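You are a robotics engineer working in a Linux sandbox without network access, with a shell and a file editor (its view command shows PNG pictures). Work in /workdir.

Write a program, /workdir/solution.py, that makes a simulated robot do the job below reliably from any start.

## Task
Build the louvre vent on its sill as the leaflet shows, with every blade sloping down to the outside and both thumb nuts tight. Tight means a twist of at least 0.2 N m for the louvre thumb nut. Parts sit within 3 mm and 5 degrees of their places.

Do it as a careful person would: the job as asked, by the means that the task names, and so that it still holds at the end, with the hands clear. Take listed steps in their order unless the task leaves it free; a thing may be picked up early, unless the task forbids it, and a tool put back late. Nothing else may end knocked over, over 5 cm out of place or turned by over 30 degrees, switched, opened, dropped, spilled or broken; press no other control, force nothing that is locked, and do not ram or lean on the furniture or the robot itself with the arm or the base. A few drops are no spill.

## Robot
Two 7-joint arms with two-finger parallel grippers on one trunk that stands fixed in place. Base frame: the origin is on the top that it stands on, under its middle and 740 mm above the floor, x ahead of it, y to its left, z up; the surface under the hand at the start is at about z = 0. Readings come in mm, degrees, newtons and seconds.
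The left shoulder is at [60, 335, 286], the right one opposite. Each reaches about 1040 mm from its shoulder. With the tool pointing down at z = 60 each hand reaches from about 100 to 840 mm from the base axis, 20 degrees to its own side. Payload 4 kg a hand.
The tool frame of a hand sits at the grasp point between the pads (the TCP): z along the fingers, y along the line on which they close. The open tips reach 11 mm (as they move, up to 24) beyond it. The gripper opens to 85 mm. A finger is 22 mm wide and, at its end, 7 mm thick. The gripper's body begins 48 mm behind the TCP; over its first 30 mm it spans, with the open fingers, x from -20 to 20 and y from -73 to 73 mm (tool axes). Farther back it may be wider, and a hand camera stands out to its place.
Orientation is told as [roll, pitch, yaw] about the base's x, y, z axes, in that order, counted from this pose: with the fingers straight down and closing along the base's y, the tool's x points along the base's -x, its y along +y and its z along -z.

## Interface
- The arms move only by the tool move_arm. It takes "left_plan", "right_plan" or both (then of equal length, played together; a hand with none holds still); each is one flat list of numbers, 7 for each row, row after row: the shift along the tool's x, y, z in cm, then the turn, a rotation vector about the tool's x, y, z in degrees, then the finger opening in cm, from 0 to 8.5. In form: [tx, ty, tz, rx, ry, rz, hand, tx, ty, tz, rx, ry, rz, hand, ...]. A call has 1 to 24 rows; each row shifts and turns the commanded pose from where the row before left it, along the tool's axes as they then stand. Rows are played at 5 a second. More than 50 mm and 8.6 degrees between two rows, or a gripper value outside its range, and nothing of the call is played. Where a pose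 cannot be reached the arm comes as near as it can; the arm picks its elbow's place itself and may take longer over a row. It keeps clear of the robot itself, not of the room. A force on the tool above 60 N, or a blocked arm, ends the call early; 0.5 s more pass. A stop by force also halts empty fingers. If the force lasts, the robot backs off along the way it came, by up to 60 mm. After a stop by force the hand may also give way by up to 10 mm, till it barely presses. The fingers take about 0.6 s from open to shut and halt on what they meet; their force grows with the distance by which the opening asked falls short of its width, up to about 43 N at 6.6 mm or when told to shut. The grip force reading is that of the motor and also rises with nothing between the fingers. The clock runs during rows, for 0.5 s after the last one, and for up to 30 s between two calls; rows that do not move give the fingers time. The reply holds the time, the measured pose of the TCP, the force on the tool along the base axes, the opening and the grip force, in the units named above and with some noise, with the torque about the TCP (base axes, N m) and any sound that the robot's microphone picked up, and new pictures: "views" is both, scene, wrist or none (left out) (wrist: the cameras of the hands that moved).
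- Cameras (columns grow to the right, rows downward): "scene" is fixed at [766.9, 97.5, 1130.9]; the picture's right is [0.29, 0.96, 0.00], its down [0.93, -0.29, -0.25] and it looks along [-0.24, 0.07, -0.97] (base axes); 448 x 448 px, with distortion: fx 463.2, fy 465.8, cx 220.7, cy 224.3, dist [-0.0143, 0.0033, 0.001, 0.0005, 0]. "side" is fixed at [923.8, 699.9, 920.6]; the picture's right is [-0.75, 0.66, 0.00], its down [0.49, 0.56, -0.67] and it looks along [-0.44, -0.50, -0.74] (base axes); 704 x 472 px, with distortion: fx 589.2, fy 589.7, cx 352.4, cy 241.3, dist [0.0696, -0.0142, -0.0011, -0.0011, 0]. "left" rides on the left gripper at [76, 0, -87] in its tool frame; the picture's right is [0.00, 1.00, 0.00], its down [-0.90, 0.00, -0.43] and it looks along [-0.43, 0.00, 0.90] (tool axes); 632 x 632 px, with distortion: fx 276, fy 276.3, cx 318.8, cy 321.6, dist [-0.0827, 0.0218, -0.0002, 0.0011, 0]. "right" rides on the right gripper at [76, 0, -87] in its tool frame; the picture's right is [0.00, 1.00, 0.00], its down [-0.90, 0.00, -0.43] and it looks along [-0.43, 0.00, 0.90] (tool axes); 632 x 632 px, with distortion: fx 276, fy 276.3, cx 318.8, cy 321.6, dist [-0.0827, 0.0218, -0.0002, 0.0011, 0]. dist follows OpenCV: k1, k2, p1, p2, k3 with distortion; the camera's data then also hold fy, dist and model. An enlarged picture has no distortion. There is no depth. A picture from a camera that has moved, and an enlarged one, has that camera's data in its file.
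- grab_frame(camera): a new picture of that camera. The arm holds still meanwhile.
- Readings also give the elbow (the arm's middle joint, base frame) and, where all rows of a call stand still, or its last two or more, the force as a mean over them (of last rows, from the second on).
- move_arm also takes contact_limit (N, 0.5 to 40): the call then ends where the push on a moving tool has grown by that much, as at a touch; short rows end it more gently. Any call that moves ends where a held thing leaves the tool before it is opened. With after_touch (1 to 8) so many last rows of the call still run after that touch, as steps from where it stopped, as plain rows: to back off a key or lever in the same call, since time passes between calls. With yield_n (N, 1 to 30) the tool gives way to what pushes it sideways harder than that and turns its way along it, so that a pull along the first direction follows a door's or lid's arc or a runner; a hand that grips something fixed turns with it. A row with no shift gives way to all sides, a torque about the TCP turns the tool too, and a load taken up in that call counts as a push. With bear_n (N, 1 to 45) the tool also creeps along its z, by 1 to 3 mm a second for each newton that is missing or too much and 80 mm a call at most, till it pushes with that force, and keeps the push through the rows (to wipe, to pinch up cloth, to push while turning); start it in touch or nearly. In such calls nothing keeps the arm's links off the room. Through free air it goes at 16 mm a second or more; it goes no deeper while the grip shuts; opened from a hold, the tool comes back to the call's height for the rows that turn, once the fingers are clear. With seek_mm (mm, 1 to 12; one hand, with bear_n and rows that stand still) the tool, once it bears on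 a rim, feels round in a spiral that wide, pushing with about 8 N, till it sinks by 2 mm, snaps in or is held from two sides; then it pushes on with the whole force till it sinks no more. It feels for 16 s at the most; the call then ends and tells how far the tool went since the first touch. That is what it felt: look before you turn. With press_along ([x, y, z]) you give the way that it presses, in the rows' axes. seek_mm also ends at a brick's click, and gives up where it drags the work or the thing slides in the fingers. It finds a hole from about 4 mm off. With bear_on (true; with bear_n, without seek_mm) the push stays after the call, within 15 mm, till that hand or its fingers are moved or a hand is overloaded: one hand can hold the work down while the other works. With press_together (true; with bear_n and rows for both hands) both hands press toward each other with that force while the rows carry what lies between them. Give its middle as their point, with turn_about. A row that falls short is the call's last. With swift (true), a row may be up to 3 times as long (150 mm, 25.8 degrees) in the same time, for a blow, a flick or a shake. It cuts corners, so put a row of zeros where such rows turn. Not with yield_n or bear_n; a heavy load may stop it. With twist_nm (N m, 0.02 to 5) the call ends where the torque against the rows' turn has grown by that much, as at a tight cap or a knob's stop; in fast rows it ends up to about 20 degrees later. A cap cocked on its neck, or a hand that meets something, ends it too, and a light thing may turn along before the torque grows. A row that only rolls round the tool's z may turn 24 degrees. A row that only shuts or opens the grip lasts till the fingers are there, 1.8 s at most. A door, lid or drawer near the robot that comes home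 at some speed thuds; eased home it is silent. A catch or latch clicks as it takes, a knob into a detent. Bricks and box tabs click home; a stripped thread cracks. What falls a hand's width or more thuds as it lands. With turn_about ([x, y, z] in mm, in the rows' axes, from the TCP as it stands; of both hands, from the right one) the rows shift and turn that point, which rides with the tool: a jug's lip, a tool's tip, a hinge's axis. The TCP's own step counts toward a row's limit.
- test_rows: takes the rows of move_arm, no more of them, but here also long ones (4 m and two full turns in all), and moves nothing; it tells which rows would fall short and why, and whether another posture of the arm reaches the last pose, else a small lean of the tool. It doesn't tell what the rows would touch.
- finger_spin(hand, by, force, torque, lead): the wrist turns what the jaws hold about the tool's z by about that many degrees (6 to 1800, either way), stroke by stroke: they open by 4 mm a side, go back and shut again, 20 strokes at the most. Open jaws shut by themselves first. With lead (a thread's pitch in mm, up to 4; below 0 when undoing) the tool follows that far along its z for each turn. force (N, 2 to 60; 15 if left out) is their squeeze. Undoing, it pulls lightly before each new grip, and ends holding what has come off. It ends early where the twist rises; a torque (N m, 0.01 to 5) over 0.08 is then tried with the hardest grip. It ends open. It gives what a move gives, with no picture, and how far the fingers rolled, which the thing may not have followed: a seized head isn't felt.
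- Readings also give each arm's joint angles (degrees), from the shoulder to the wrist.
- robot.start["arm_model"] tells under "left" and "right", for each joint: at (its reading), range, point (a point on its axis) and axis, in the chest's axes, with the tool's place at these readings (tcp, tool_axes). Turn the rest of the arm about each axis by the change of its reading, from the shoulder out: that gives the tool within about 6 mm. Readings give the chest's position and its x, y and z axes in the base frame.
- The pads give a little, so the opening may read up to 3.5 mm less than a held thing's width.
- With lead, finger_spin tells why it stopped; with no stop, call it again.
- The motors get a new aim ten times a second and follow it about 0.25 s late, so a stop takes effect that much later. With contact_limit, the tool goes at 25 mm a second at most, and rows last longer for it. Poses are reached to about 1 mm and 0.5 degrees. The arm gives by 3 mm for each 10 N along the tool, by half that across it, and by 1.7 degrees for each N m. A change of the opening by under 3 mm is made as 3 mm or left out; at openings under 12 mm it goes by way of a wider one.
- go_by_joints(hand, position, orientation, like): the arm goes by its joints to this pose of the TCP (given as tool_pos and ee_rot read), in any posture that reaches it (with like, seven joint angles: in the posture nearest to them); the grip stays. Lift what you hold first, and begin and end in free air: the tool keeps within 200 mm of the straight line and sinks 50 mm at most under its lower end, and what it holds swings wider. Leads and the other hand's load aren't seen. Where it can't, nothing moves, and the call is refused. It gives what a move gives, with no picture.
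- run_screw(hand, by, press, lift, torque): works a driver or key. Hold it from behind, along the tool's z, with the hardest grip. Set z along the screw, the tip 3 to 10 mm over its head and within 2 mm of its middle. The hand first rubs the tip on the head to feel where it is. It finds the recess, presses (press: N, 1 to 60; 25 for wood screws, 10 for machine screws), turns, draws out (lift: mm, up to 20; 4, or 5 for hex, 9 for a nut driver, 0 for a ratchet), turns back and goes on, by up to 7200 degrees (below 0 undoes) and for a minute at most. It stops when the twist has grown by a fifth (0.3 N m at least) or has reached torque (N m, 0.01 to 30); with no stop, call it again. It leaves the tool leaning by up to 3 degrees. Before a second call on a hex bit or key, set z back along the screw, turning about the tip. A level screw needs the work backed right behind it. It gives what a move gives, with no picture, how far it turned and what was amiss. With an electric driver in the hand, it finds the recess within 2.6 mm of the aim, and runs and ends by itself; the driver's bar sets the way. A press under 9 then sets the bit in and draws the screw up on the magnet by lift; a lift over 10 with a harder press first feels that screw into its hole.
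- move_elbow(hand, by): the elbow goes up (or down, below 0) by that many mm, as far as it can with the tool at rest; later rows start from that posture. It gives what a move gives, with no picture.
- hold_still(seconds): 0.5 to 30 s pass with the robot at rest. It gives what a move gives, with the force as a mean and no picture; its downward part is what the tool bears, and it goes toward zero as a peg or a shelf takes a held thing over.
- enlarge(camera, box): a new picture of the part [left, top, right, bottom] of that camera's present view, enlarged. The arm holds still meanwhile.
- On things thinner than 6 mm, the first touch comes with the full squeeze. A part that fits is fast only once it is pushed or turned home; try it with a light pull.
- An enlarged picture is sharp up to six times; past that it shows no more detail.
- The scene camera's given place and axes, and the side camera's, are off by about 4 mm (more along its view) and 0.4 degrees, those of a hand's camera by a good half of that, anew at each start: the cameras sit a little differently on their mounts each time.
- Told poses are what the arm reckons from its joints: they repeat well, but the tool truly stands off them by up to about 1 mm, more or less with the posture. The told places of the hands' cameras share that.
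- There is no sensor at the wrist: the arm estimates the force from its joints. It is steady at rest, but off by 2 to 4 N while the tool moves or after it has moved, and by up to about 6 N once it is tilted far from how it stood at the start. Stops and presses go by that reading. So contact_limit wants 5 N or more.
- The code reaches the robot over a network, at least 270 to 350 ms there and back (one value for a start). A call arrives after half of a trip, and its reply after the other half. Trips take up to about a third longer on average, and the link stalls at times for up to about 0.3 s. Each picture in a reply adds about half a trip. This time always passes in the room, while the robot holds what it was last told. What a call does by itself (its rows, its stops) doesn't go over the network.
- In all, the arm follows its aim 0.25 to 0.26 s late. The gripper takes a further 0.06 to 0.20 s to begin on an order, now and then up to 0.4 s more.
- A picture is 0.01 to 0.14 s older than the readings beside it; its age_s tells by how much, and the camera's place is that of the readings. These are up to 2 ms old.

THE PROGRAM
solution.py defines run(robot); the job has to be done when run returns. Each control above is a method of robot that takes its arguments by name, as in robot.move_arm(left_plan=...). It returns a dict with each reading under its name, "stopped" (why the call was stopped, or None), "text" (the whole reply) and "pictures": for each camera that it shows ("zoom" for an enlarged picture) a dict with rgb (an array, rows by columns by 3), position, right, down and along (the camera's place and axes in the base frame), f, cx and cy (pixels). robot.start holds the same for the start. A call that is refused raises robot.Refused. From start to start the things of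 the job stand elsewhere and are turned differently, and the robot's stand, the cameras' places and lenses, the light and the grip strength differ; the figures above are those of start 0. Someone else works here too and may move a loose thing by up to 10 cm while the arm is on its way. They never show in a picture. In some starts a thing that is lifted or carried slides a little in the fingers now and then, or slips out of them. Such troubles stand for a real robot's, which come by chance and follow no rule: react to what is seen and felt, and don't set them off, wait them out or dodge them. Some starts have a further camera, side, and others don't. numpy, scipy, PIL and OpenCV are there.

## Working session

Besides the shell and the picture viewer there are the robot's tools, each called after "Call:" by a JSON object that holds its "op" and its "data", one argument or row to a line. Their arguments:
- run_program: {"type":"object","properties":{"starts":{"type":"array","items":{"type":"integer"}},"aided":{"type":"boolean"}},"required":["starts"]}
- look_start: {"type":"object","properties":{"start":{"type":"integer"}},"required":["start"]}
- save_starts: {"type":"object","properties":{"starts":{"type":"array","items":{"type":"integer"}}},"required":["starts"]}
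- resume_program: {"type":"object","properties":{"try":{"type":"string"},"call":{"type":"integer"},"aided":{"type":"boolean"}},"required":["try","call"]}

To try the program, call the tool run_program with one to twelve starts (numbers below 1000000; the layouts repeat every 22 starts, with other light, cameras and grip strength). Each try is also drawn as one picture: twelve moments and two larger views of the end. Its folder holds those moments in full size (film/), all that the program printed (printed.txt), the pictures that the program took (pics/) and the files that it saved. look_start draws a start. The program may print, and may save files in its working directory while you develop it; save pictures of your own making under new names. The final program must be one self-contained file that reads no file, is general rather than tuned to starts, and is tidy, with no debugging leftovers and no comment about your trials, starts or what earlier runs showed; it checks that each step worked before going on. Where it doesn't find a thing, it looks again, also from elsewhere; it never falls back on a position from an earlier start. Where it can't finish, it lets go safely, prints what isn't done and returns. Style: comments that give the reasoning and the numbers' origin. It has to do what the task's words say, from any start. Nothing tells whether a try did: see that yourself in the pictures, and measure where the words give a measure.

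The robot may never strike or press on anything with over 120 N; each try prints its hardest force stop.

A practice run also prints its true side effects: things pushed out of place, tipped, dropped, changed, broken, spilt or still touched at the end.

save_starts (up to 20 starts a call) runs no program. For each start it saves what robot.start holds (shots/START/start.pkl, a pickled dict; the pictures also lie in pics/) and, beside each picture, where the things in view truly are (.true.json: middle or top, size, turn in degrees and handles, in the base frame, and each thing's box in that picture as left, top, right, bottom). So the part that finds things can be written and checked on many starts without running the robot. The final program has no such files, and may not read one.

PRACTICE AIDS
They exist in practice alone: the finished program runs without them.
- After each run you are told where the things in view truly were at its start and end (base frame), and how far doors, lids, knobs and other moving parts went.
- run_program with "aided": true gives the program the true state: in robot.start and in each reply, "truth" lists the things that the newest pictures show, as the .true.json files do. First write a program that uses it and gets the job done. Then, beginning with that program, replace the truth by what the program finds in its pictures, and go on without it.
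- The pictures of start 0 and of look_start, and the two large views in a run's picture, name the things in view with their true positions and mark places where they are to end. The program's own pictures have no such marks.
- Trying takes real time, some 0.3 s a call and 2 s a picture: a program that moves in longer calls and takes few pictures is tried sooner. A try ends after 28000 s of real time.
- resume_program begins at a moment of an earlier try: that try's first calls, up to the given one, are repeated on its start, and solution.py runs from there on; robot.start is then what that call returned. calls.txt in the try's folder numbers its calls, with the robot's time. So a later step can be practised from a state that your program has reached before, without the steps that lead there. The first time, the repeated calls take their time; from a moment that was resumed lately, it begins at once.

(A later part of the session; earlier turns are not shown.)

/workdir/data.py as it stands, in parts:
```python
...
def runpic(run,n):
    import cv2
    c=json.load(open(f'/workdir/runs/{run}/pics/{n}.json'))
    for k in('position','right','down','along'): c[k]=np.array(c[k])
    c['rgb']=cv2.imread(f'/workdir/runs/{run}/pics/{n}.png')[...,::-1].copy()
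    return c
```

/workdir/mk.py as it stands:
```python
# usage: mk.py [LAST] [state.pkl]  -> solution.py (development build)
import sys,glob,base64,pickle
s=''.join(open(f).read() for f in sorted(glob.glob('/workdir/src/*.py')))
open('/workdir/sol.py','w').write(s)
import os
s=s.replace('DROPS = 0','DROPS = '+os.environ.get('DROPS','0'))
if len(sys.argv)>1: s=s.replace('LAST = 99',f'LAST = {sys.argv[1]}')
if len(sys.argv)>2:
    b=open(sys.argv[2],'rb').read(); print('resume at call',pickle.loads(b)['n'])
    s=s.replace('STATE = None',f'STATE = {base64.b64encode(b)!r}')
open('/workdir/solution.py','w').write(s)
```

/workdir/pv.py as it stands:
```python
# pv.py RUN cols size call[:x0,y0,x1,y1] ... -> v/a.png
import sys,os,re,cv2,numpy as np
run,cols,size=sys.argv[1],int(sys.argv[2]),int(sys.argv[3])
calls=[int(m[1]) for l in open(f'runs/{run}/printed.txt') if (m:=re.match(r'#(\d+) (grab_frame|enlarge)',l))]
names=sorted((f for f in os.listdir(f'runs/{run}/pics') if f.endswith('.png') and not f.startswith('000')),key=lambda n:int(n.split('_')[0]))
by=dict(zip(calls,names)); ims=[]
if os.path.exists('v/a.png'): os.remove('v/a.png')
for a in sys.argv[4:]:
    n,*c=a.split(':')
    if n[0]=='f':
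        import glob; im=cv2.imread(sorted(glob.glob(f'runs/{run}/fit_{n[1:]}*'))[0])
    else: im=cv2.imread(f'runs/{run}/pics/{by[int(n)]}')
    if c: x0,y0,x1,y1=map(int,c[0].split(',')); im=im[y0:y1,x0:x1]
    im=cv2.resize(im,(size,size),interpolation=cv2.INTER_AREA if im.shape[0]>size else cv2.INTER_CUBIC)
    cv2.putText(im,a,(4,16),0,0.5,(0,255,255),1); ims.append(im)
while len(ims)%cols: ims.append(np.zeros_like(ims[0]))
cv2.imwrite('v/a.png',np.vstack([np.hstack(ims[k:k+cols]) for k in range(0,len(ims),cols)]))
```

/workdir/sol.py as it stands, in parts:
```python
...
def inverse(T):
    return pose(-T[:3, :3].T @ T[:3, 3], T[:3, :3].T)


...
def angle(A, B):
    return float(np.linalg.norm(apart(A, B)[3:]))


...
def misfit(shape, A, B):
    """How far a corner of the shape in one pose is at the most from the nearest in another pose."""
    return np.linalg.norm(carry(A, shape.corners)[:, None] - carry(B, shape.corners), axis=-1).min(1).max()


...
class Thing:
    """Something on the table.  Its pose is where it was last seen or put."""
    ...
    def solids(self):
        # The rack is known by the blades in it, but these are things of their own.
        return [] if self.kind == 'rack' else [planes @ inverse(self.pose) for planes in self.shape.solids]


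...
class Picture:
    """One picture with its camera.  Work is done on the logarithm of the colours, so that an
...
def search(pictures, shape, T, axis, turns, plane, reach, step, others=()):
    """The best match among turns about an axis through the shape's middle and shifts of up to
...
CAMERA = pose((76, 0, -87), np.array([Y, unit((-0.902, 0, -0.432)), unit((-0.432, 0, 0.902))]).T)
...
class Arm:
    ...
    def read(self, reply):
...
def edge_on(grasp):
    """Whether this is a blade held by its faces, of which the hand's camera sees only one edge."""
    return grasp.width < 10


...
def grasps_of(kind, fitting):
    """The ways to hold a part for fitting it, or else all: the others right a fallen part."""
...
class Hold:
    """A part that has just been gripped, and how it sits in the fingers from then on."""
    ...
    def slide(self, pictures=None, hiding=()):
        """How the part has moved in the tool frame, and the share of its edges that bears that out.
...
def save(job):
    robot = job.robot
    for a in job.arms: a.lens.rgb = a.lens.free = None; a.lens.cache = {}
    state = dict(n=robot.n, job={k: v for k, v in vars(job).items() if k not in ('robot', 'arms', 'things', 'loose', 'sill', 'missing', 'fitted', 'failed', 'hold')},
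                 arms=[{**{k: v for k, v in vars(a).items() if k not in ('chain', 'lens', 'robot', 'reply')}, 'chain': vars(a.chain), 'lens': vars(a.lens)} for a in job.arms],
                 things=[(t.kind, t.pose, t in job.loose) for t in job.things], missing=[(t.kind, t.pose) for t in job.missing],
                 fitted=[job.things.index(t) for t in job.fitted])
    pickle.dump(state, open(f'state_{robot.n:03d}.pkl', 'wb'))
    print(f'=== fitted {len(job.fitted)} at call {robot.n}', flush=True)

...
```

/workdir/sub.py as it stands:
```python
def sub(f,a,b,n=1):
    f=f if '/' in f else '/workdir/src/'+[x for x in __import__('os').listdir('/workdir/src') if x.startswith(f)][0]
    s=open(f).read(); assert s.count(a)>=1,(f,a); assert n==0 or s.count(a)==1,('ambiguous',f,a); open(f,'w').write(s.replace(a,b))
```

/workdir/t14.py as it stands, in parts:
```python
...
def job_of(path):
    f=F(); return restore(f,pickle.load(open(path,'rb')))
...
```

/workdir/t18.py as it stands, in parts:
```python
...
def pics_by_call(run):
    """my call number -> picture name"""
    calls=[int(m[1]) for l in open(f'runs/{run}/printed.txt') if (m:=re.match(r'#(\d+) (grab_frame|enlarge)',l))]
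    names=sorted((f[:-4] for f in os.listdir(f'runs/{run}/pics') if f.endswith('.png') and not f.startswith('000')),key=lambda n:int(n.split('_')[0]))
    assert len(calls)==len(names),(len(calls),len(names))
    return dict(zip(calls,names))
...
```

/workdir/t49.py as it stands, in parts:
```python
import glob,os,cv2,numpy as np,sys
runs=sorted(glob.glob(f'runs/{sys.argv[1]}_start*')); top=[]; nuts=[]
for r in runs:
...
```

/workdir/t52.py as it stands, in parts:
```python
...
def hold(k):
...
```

```bash
cd /workdir && python3 - <<'E'
from sub import sub
sub('g_','''        before = self.hold.slide()[0]
''','''        # A post may hide the blade's corner.  The frame is taken 1 mm larger, as its place is known no better.
        frame = [planes - (0, 0, 0, 1) for thing in [self.sill] + self.fitted for planes in thing.solids()]
        before = self.hold.slide(hiding=frame)[0]
''')
sub('g_','''            slide, share = self.hold.slide()
            if share < 0.45 or''','''            slide, share = self.hold.slide(hiding=frame)
            if share < 0.45 or''')
E
python3 mk.py; cp final_0140.py solution.py; cat > t54.py <<'E'
# replay of logged edge-on blade insertions, without and with the frame as occluder
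from t18 import *
import sol,glob; sol.debug=sol.note=lambda *a:None
class FakeArm:
    def at(s,run,names,a,k):
        s.ps=[Picture(runpic(run,names[j]),a.wood,a.fix) for j in (k,k+1)]; s.k=0; s.tool=s.ps[0].told@inverse(CAMERA)
    def picture(s,around): s.k+=1; return s.ps[(s.k-1)%2]
arm=FakeArm()
for path in sorted(glob.glob(f'runs/{sys.argv[1]}_start*')):
    run=os.path.basename(path); names=pics_by_call(run); text=open(path+'/printed.txt').read(); line=[]
    for block_ in text.split('=== fitted ')[1:]:
        m=re.search(r"PLAN \('blade'.*blade True (\w+)",block_)
        if not m or 'gauge' not in block_: continue
        job=job_of(f"{path}/state_{int(block_.split()[3]):03d}.pkl"); a=job.arms[m[1]=='right']
        calls=[int(c) for c in re.findall(r'#(\d+) enlarge',block_)][::2]
        if len(calls)<4: continue
        arm.at(run,names,a,calls[0]); blades=[t for t in job.loose if t.kind=='blade']
        e,g,T=min(((min(misfit(b.shape,arm.tool@inverse(g.tool),b.pose) for b in blades),g,arm.tool@inverse(g.tool)) for g in grasps_of('blade',True) if edge_on(g)),key=lambda o:o[0])
        h=Hold(arm,Thing('blade',T),g)
        frame=[p-(0,0,0,1) for t in [job.sill]+job.fitted for p in t.solids()]; res=[]
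        for hid in ((),frame):
            r=[]
            for k in calls[2:5]: arm.at(run,names,a,k); r.append(h.slide(hiding=hid))
            res.append(f'{max(angle(r[0][0],s) for s,_ in r):.1f}/{min(s for _,s in r):.2f}')
        line.append('>'.join(res))
    print(run,*line,flush=True)
E
(python3 t54.py 031 > o1.txt 2>&1 & python3 t54.py 027 > o2.txt 2>&1; wait); cat o1.txt o2.txt
```

```text
031_start882 0.3/1.00>0.3/1.00 0.4/1.00>0.4/1.00 0.5/1.00>0.5/1.00 0.2/1.00>0.2/1.00
031_start886 0.3/1.00>0.3/1.00 0.1/1.00>0.1/1.00 0.1/1.00>0.1/1.00 0.3/1.00>0.3/1.00
031_start887 0.7/1.00>0.7/1.00 0.3/1.00>0.3/1.00 0.2/1.00>0.2/1.00 0.2/1.00>0.2/1.00
031_start891 0.4/0.93>0.8/0.94 0.2/0.98>0.2/0.98 0.4/0.98>0.4/0.98 0.8/0.82>1.3/0.98
031_start894 0.1/1.00>0.1/1.00 0.3/1.00>0.3/1.00 0.1/1.00>0.1/1.00
031_start895 0.3/0.95>0.3/0.95 0.2/0.95>0.2/0.95 0.4/0.95>0.4/0.95 1.5/0.87>1.5/0.87 0.3/0.95>0.3/0.95
031_start896 0.2/1.00>0.2/1.00 0.3/0.94>0.3/0.94 0.1/1.00>0.1/1.00 0.3/1.00>0.3/1.00 0.3/1.00>0.3/1.00
031_start898 0.1/1.00>0.1/1.00 0.3/1.00>0.3/1.00 0.2/1.00>0.2/1.00 0.1/1.00>0.1/1.00
031_start899 0.4/1.00>0.4/1.00 0.1/1.00>0.1/1.00 0.1/1.00>0.1/1.00 0.2/1.00>0.2/1.00
031_start901 0.3/1.00>0.3/1.00 0.2/1.00>0.2/1.00 0.1/1.00>0.1/1.00 0.1/1.00>0.1/1.00
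027_start661 0.1/0.95>0.1/0.95 0.9/0.89>0.9/0.89 0.4/0.95>0.4/0.95 0.2/0.95>0.2/0.95
027_start662 0.4/0.97>0.4/0.97 0.1/0.94>0.1/0.94 0.2/0.94>0.2/0.94 0.4/0.97>0.4/0.97
027_start664 0.2/1.00>0.2/1.00 0.1/1.00>0.1/1.00 0.1/0.97>0.1/0.97 0.4/0.83>0.4/0.83 0.4/1.00>0.4/1.00
027_start665 0.4/1.00>0.4/1.00 0.5/1.00>0.5/1.00 0.3/1.00>0.3/1.00 0.2/0.97>0.2/0.97
027_start667 0.3/1.00>0.3/1.00 1.3/0.98>1.3/0.98 0.1/0.95>0.1/0.95
027_start668 0.7/1.00>0.7/1.00 0.8/0.95>0.8/0.95 0.4/1.00>0.4/1.00 0.1/0.97>0.1/0.97
027_start669 0.1/0.95>0.1/0.95 0.3/0.95>0.3/0.95 0.6/0.95>0.6/0.95 0.1/0.95>0.1/0.95
027_start670 0.1/1.00>0.1/1.00 0.3/1.00>0.3/1.00 0.2/1.00>0.2/1.00 0.2/1.00>0.2/1.00
027_start672 4.3/0.75>2.5/0.98 0.9/1.00>0.9/1.00 5.8/0.97>0.3/1.00 0.9/0.98>0.3/1.00 0.3/1.00>0.6/1.00
027_start673 0.4/1.00>0.4/1.00 0.4/1.00>0.4/1.00 0.7/1.00>0.7/1.00 0.2/1.00>0.2/1.00
```

```bash
cd /workdir && n=$(grep -n "PLAN ('blade'" runs/027_start672/printed.txt | head -1 | cut -d: -f1); sed -n "$n,+42p" runs/027_start672/printed.txt | grep -v go_by | sed -E 's/ M \[[^]]*\]//' | cut -c1-170; c=$(sed -n "$n,+42p" runs/027_start672/printed.txt | grep enlarge | sed -E 's/#([0-9]+).*/\1/' | tr '\n' ' '); set -- $c; python3 pv.py 027_start672 5 290 $1 $3 $5 $7 $9 $2 $4 $6 $8 ${10}
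```

```text
    PLAN ('blade', 0, 0) blade True right 0.36 lean 0.0 35.0 [460.44 190.62  30.5 ]
#105 grab_frame right
    locate blade 0.83 1.0 [-0.39 -0.08  0.   -0.    0.   -0.03]
#106 433s move_arm right {'contact_limit': 14} [462.5, 140.7, 112.4] [0.1, 0.2, 92.9] F [-0.3, 0.4, 0.9] gap 20.7 0.1 
#107 grab_frame right
    locate blade 0.67 1.0 [ 0.84 -0.33  0.    0.    0.    0.1 ]
#108 437s move_arm right {'contact_limit': 14} [463.3, 139.8, 57.9] [-0.3, -0.1, 92.9] F [0.8, -0.2, -0.8] gap 20.7 0.1 
#109 438s move_arm right {} [463.7, 139.6, 58.2] [0.1, -0.5, 92.9] F [0.0, -0.8, -0.3] gap 4.4 20.1 
#110 enlarge right
#111 enlarge right
    gauge [-0.75  0.61 -0.   -0.1   0.   -0.03]
    held blade [1.0, 1.0] [ 0.54  0.23 -2.53 -0.15 -0.37 -0.31]
#112 449s move_arm right {'contact_limit': 14} [463.2, 138.0, 283.4] [0.1, -0.4, 92.9] F [0.3, -0.2, -2.2] gap 4.4 20.4 
#113 453s move_arm right {} [434.4, 193.7, 406.5] [4.3, 20.3, -178.7] F [0.5, 0.1, -0.1] gap 4.4 20.1 
#115 grab_frame right
    frame 0.85 [-0.27  0.27 -0.34 -0.01 -0.03 -0.01]
#116 enlarge right
#117 enlarge right
    held blade [0.99, 0.95] [ 0.11  0.07 -0.39  0.07 -0.05  0.01]
#118 466s move_arm right {'contact_limit': 14} [336.7, 219.8, 105.7] [35.3, -0.3, -90.0] F [-0.5, 0.2, 2.2] gap 4.4 20.2 
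#119 enlarge right
#120 enlarge right
    held blade [1.0, 0.92] [ 0.28  0.12 -2.28  0.28 -1.54  0.11]
#121 469s move_arm right {'contact_limit': 8} [336.2, 220.4, 89.8] [35.0, -0.6, -90.0] F [0.2, -0.4, 1.3] gap 4.4 19.5 
#122 enlarge right
#123 enlarge right
    held blade [0.95, 0.93] [ 0.38  0.16 -2.76  0.44 -1.81  0.04]
#124 472s move_arm right {'contact_limit': 8} [336.7, 220.4, 70.7] [35.0, -0.7, -90.0] F [0.1, -0.3, 1.3] gap 4.4 20.1 
#125 enlarge right
#126 enlarge right
    held blade [0.73, 0.8] [-0.26  0.14 -1.39  0.24 -2.97 -0.13]
#127 475s move_arm right {'contact_limit': 8} [336.1, 221.0, 66.3] [35.3, -0.5, -90.2] F [-1.3, 0.5, 6.7] gap 4.4 19.7 
    at seat [ 0.96 -0.87  0.97 -0.22  0.1   0.12]
#128 477s move_arm right {} [335.9, 220.9, 66.1] [35.4, -0.4, -90.2] F [-1.2, 0.6, 2.8] gap 20.7 0.1 
#129 479s move_arm right {'contact_limit': 14} [318.5, 222.1, 90.5] [35.1, -0.7, -90.2] F [1.1, -1.6, 0.0] gap 20.7 0.0 
#130 487s move_arm right {'contact_limit': 14} [318.7, 222.5, 265.0] [35.1, -0.7, -90.2] F [0.0, 0.4, 1.0] gap 20.7 0.1 
#131 grab_frame right
```

View /workdir/v/a.png

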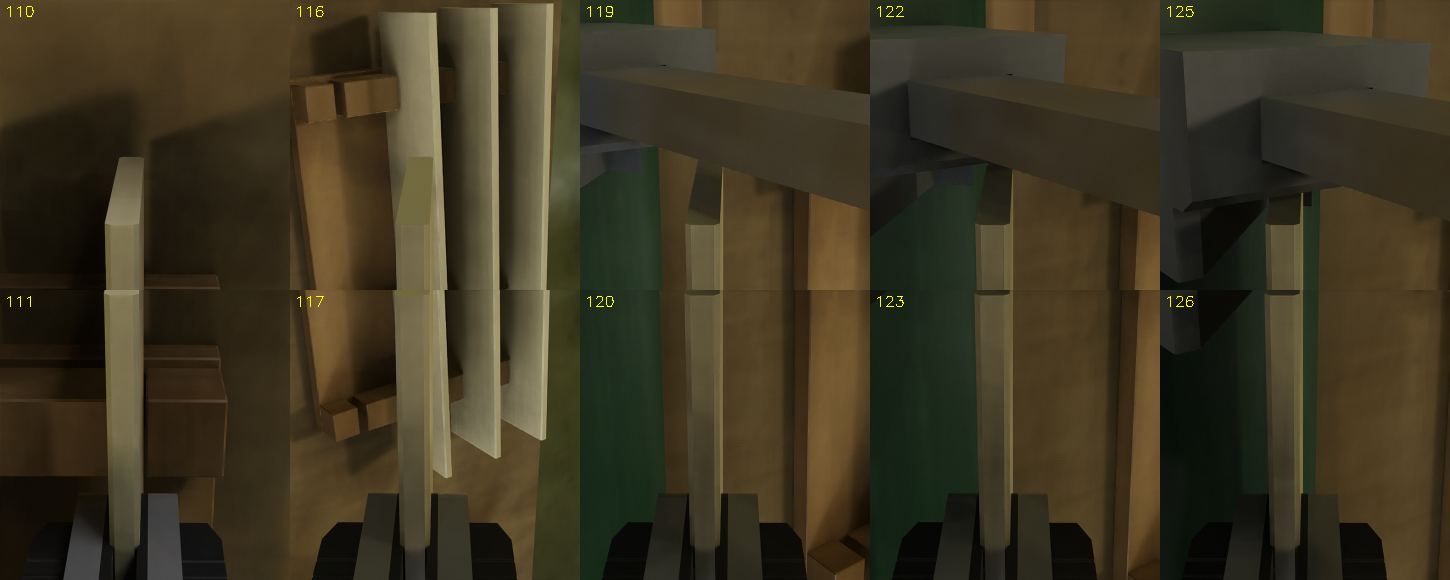

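```bash
cd /workdir && cmp solution.py final_0140.py && echo same && diff -r src_bak_0250 src | head -120; cat fin.py
```

```text
same
diff -r src_bak_0250/g_build.py src/g_build.py
44c44
<     def slide(self, pictures=None):
---
>     def slide(self, pictures=None, hiding=()):
46c46
<         It can slide and turn only along the pads."""
---
>         It can slide and turn only along the pads.  hiding: solids that may hide some of it."""
48c48
<         fingers = [box_planes(b) for b in move_boxes(tool, hand_boxes(self.grasp.width)[:7])]
---
>         others = [*hiding, *map(box_planes, move_boxes(tool, hand_boxes(self.grasp.width)[:7]))]
52,53c52,53
<             starts = [home_in(pictures, shape, tool @ T @ self.seems, y, (x, z), 7, 2.5, fingers, 0.4)[1] for T in slides]
<             return [refine(pictures, shape, T, (1.5, 0.5, 1.5, 0.3, 2, 0.3), 1.5, fingers, tool) for T in starts]
---
>             starts = [home_in(pictures, shape, tool @ T @ self.seems, y, (x, z), 7, 2.5, others, 0.4)[1] for T in slides]
>             return [refine(pictures, shape, T, (1.5, 0.5, 1.5, 0.3, 2, 0.3), 1.5, others, tool) for T in starts]
57c57
<             fits = [refine(pictures, shape, tool @ self.seems, (3, 0.5, 2, 0.3, 3, 0.3), span, fingers, tool)
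---
>             fits = [refine(pictures, shape, tool @ self.seems, (3, 0.5, 2, 0.3, 3, 0.3), span, others, tool)
70c70
<         debug(pictures, self.kind, tool @ slide @ self.seems, fingers)
---
>         debug(pictures, self.kind, tool @ slide @ self.seems, others)
348c348,350
<         before = self.hold.slide()[0]
---
>         # A post may hide the blade's corner.  The frame is taken 1 mm larger, as its place is known no better.
>         frame = [planes - (0, 0, 0, 1) for thing in [self.sill] + self.fitted for planes in thing.solids()]
>         before = self.hold.slide(hiding=frame)[0]
351c353
<             slide, share = self.hold.slide()
---
>             slide, share = self.hold.slide(hiding=frame)
# builds the final solution.py: the sources without the development file and its hooks
import glob,re
s=''.join(open(f).read() for f in sorted(glob.glob('/workdir/src/*.py')) if 'z_dev' not in f)
s=''.join(l for l in s.splitlines(True) if not re.match(r'\s*(note|debug)\(',l) and not l.rstrip().endswith('# DEV')).rstrip()+'\n'
assert not re.search(r'\b(note|debug)\(',s)
compile(s,'solution.py','exec')
import sys
open(sys.argv[1] if len(sys.argv)>1 else '/workdir/solution.py','w').write(s); print(len(s.splitlines()),'lines')
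```

```bash
cd /workdir && sed -n 1,110p src/g_build.py && sed -n 315,400p src/g_build.py
```

```text
# ------------------------------------------------------------------------------------- building

# The leaflet's steps: the kind of part, at which post (0: between them), and how many holders up.
STEPS = [(kind, side, level) for level in range(4)
         for kind, side in (('grey holder', 1), ('black holder', -1), ('blade', 0))]
STEPS += [('channel', 1, 0), ('channel', -1, 0), ('head', 0, 0), ('nut', 1, 0), ('nut', -1, 0)]
GUARD = 14      # N: ends a move through what should be free air; the reading itself is off by up to 6
TOUCH = 8       # N: the least that is surely a touch
SEATED = 3.5    # mm: a touch this near the expected height is the seat; the nearest rim lies 5 mm higher
TIGHT = 0.23    # N m: the 0.2 that is asked, and the noise of the reading; even a weak grip holds that
TIGHTER = 0.35  # N m: a margin on top, as far as the pads hold
TRIES = 14      # moves and searches that one step may take


class Hold:
    """A part that has just been gripped, and how it sits in the fingers from then on."""

    def __init__(self, arm, part, grasp):
        self.arm, self.shape, self.grasp = arm, part.shape, grasp
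        self.kind = part.kind    # DEV
        self.sits = self.seems = inverse(grasp.tool)    # its pose in the tool frame: truly, and to the camera
        if edge_on(grasp):
            self.gauge(part.pose)

    def pictures(self, margin=0):
        spots = edge_marks(self.grasp)[:, None] if edge_on(self.grasp) else [carry(self.sits, self.shape.corners)]
        spots = [np.r_[spot, spot + margin * (X + Z), spot - margin * X] for spot in spots]
        return [self.arm.picture(carry(self.arm.tool, spot)) for spot in spots]

    def gauge(self, resting_pose):
        """Edge on, depth is told only by the edge's width, with an error of some mm.  But while the
        blade still rests, its height is known, and so its corner tells where it is lengthwise.
        The error stays the same: from then on only what changes counts."""
        def along_pads(T):
            return inverse(self.grasp.tool @ twist(apart(self.grasp.tool, inverse(T) @ tool) * [1, 0, 1, 0, 1, 0]))

        pictures, tool = self.pictures(), self.arm.tool
        T = refine(pictures, self.shape, tool @ along_pads(resting_pose), (0, 1, 0, 0.5, 0, 0.5), 2)[0]
        shifts = np.outer(np.arange(-10, 10, 0.25), T[:3, 0])
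        self.sits = self.seems = along_pads(pose(shifts[match(pictures[0], self.shape, T, shifts, 0.3).argmax()]) @ T)
        note('gauge', apart(resting_pose, tool @ self.sits))
        self.seems = self.slide(pictures)[0] @ self.sits

    def slide(self, pictures=None, hiding=()):
        """How the part has moved in the tool frame, and the share of its edges that bears that out.
        It can slide and turn only along the pads.  hiding: solids that may hide some of it."""
        pictures, tool, shape = pictures or self.pictures(), self.arm.tool, self.shape
        others = [*hiding, *map(box_planes, move_boxes(tool, hand_boxes(self.grasp.width)[:7]))]
        x, y, z = tool[:3, :3].T

        def fits_from(slides):
            starts = [home_in(pictures, shape, tool @ T @ self.seems, y, (x, z), 7, 2.5, others, 0.4)[1] for T in slides]
            return [refine(pictures, shape, T, (1.5, 0.5, 1.5, 0.3, 2, 0.3), 1.5, others, tool) for T in starts]

        if edge_on(self.grasp):
            # A wide search alone can be caught by an edge in the background.
            fits = [refine(pictures, shape, tool @ self.seems, (3, 0.5, 2, 0.3, 3, 0.3), span, others, tool)
                    for span in (0.8, 4)]
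        else:
            fits = fits_from(turn(Y, degrees) for degrees in range(-10, 11, 5))
            if max(share for _, share in fits) < 0.85:
                # It may have slid as far as the pads reach.
                pictures = self.pictures(20)
                fits = fits_from(shift(across, 0, out) @ turn(Y, degrees)
                                 for across, out, degrees in itertools.product((-12, 0, 12), (0, 12, 24), range(-20, 21, 5)))
        # Of poses that fit about as well, the one that calls for the least slide is the likeliest.
        slides = [(inverse(tool) @ T @ inverse(self.seems), share) for T, share in fits]
        slide, share = max(slides, key=lambda s: s[1] - (angle(np.eye(4), s[0]) + distance(np.eye(4), s[0])) / 200)
        note('held', self.kind, len(slides), share, apart(np.eye(4), slide))
        debug(pictures, self.kind, tool @ slide @ self.seems, others)
        return slide, share


class Job(Table):
    """The steps of the leaflet."""

    def __init__(self, robot):
        super().__init__(robot)
        self.failed = []            # plans that met something
        self.hold = None            # of the part that was gripped last
        self.setback = self.tipped = False
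        self.twists = [1, -1, 1]    # the first nut is tried again once the second has pulled the head down

    # Choosing what to move where.

    def plans(self, part, starts, ways, fitting):
        """The plans for a part, best first; those much like one that has failed come last."""
        def ends(plan):
            return [T @ plan.grasp.tool for T in (plan.start, plan.way.poses[-1])]

        starts, doubtful = [U for T in starts for U in twins(part.kind, T)], []
        for plan in plans(self.arms, part, grasps_of(part.kind, fitting), starts, ways, self.things, self.loose):
            if any(all(distance(A, B) < 15 and angle(A, B) < 12 for A, B in zip(ends(plan), ends(old)))
                   for old in self.failed if old.arm is plan.arm):
                doubtful.append(plan)
            else:
                yield plan
        yield from doubtful

    def free_spots(self, part):
        """Places on the table with room for this part and a hand, the roomiest first."""
        obstacles = np.concatenate([POLE, BASES] + [t.boxes() for t in self.others(part)])
        size = np.linalg.norm(part.shape.corners[:, :2] - part.shape.middle[:2], axis=1).max()
        room = np.minimum(point_gaps(self.spots, obstacles).min(1), point_gaps(self.spots + 120 * Z, obstacles).min(1))
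        spots = []
        for k in np.argsort(-room):
            if room[k] > min(size, 40) + 8 and all(np.linalg.norm(self.spots[k] - spot) > 70 for spot in spots):
                spots.append(self.spots[k])
        return spots[:8]


    def lower(self, arm, goal):
        """Sets the part down by touch.  Gives how far above the goal it came to rest."""
        arm.move(shift(z=-2) @ goal, step=1.5, contact_limit=TOUCH)
        return arm.tool[2, 3] - goal[2, 3]

    def set_down(self, arm, goal):
        if self.lower(arm, goal) > 6:
            raise Trouble('it meets something on its way down')

    def thread_on(self, arm, goal):
        """Lowers a part over a stud or a post.  Where it lands on a rim, the hand feels round."""
        for _ in range(3):
            if self.lower(arm, goal) < SEATED:
                return
            arm.move(rest=2, bear_n=10, seek_mm=3, press_along=(-arm.tool[2, :3]).tolist())
            arm.settle()
            goal = shift(*(arm.tool - goal)[:2, 3]) @ goal
        if self.lower(arm, goal) > SEATED:
            raise Trouble('it does not go on')

    def fit_holder(self, arm, seat):
        def above(height):
            return shift(z=height - arm.tool[2, 3]) @ arm.aim

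        self.thread_on(arm, shift(z=POST_TOP - 10 - STUD_TOP - 4) @ arm.aim)
        arm.settle()
        # Guided by the post it goes faster, and some rubbing is no stop.
        arm.move(above(min(seat[2, 3] + 5, arm.tool[2, 3])), contact_limit=20)
        self.thread_on(arm, above(seat[2, 3]))

    def fit_blade(self, arm, seat):
        # An end that lands on a holder turns the blade in the fingers, with too little force to be felt.
        # A post may hide the blade's corner.  The frame is taken 1 mm larger, as its place is known no better.
        frame = [planes - (0, 0, 0, 1) for thing in [self.sill] + self.fitted for planes in thing.solids()]
        before = self.hold.slide(hiding=frame)[0]
        for height in (24, 5):
            arm.move(shift(z=height) @ seat, step=3, contact_limit=TOUCH)
            slide, share = self.hold.slide(hiding=frame)
            if share < 0.45 or angle(before, slide) > 2.5:
                # The end that has risen stands out farther than was thought; each end has 1.5 mm of play.
                tilts = [(arm.tool @ T @ self.hold.sits)[2, 0] for T in (before, slide)]
                self.hold.sits = self.hold.sits @ shift(1.2 * np.sign(tilts[1] - tilts[0]) * (share > 0.45))
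                raise Trouble('it does not go between the holders')
        if self.lower(arm, seat) > SEATED:
            raise Trouble('it does not get down to its ledges')

    def fit_channel(self, arm, seat):
        inward = unit((seat - arm.tool)[:3, 3] * [1, 1, 0])
        arm.move(pose(inward * 2.5 + Z * 1.5) @ seat, step=2, contact_limit=TOUCH + 2)
        if (seat - arm.tool)[:3, 3] @ inward > 2.5:
            raise Trouble('it does not slide on')
        self.lower(arm, shift(z=-1.5) @ arm.aim)

    def fit_head(self, arm, over, seat):
        self.go(arm, over)
        arm.back.append(over)
        arm.settle()
        self.thread_on(arm, seat)

    def fit_nut(self, arm, on, turned):
        self.thread_on(arm, on)
        # A first part of a turn under a light push starts the thread.
        arm.move(arm.aim @ inverse(on) @ turned, bear_n=5)
        arm.settle()

    def seated(self, part, pictures):
        """Whether most of these pictures show the part in the next seat, as closely as the task asks."""
        shape, verdicts = part.shape, []
        # What sits on a post or a stud cannot be off sideways, and its height is felt better than seen.
        limits = (3, 3, 3, 5, 5, 5) if part.kind in ('blade', 'channel') else (5, 5, 6, 5, 5, 5)
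        for picture in pictures:
            T = self.frame_error(picture) @ self.next_seat()
            others = in_the_way(self.others(part), shape, T, [picture])
            U, share = refine([picture], shape, T, (2, 2, 5, 2, 2, 0) if part.kind == 'nut' else (2,) * 6, 4, others)
            score = match(picture, shape, U, np.zeros((1, 3)), 1.5 / picture.scale(U[:3, 3]), others)[0]
            off = np.abs(apart(T @ pose(shape.middle), U @ pose(shape.middle)))
            note('seated', part.kind, score, share, apart(T, U))
            debug([picture], part.kind, U, others)
            # The blade below can pass for a missing one with four fifths of the edges, but it matches poorly.
            enough = 0.6 if part.kind != 'blade' else 0.7 if score > SURE else 0.85
            verdicts.append(share > enough and score > LIKELY and (off < limits).all())
        return 2 * sum(verdicts) > len(verdicts)

    def next_seat(self):
        step = STEPS[len(self.fitted)]
```

```bash
cd /workdir && cat t54.py
```

```text
# replay of logged edge-on blade insertions, without and with the frame as occluder
from t18 import *
import sol,glob; sol.debug=sol.note=lambda *a:None
class FakeArm:
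    def at(s,run,names,a,k):
        s.ps=[Picture(runpic(run,names[j]),a.wood,a.fix) for j in (k,k+1)]; s.k=0; s.tool=s.ps[0].told@inverse(CAMERA)
    def picture(s,around): s.k+=1; return s.ps[(s.k-1)%2]
arm=FakeArm()
for path in sorted(glob.glob(f'runs/{sys.argv[1]}_start*')):
    run=os.path.basename(path); names=pics_by_call(run); text=open(path+'/printed.txt').read(); line=[]
    for block_ in text.split('=== fitted ')[1:]:
        m=re.search(r"PLAN \('blade'.*blade True (\w+)",block_)
        if not m or 'gauge' not in block_: continue
        job=job_of(f"{path}/state_{int(block_.split()[3]):03d}.pkl"); a=job.arms[m[1]=='right']
        calls=[int(c) for c in re.findall(r'#(\d+) enlarge',block_)][::2]
        if len(calls)<4: continue
        arm.at(run,names,a,calls[0]); blades=[t for t in job.loose if t.kind=='blade']
        e,g,T=min(((min(misfit(b.shape,arm.tool@inverse(g.tool),b.pose) for b in blades),g,arm.tool@inverse(g.tool)) for g in grasps_of('blade',True) if edge_on(g)),key=lambda o:o[0])
        h=Hold(arm,Thing('blade',T),g)
        frame=[p-(0,0,0,1) for t in [job.sill]+job.fitted for p in t.solids()]; res=[]
        for hid in ((),frame):
            r=[]
            for k in calls[2:5]: arm.at(run,names,a,k); r.append(h.slide(hiding=hid))
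            res.append(f'{max(angle(r[0][0],s) for s,_ in r):.1f}/{min(s for _,s in r):.2f}')
        line.append('>'.join(res))
    print(run,*line,flush=True)
```

```bash
cd /workdir && python3 fin.py && cp solution.py final_0250.py && diff final_0140.py final_0250.py | head -60 && grep -n -E "note\(|debug\(|DEV|truth|open\(" solution.py | head; df -h . | tail -1; free -m
```

```text
2357 lines
1858c1858
<     def slide(self, pictures=None):
---
>     def slide(self, pictures=None, hiding=()):
1860c1860
<         It can slide and turn only along the pads."""
---
>         It can slide and turn only along the pads.  hiding: solids that may hide some of it."""
1862c1862
<         fingers = [box_planes(b) for b in move_boxes(tool, hand_boxes(self.grasp.width)[:7])]
---
>         others = [*hiding, *map(box_planes, move_boxes(tool, hand_boxes(self.grasp.width)[:7]))]
1866,1867c1866,1867
<             starts = [home_in(pictures, shape, tool @ T @ self.seems, y, (x, z), 7, 2.5, fingers, 0.4)[1] for T in slides]
<             return [refine(pictures, shape, T, (1.5, 0.5, 1.5, 0.3, 2, 0.3), 1.5, fingers, tool) for T in starts]
---
>             starts = [home_in(pictures, shape, tool @ T @ self.seems, y, (x, z), 7, 2.5, others, 0.4)[1] for T in slides]
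>             return [refine(pictures, shape, T, (1.5, 0.5, 1.5, 0.3, 2, 0.3), 1.5, others, tool) for T in starts]
1871c1871
<             fits = [refine(pictures, shape, tool @ self.seems, (3, 0.5, 2, 0.3, 3, 0.3), span, fingers, tool)
---
>             fits = [refine(pictures, shape, tool @ self.seems, (3, 0.5, 2, 0.3, 3, 0.3), span, others, tool)
2158c2158,2160
<         before = self.hold.slide()[0]
---
>         # A post may hide the blade's corner.  The frame is taken 1 mm larger, as its place is known no better.
>         frame = [planes - (0, 0, 0, 1) for thing in [self.sill] + self.fitted for planes in thing.solids()]
>         before = self.hold.slide(hiding=frame)[0]
2161c2163
<             slide, share = self.hold.slide()
---
>             slide, share = self.hold.slide(hiding=frame)
/dev/vda        252G  7.8G   74G  10% /
               total        used        free      shared  buff/cache   available
Mem:            3984         389        3144          13         707        3595
Swap:              0           0           0
```

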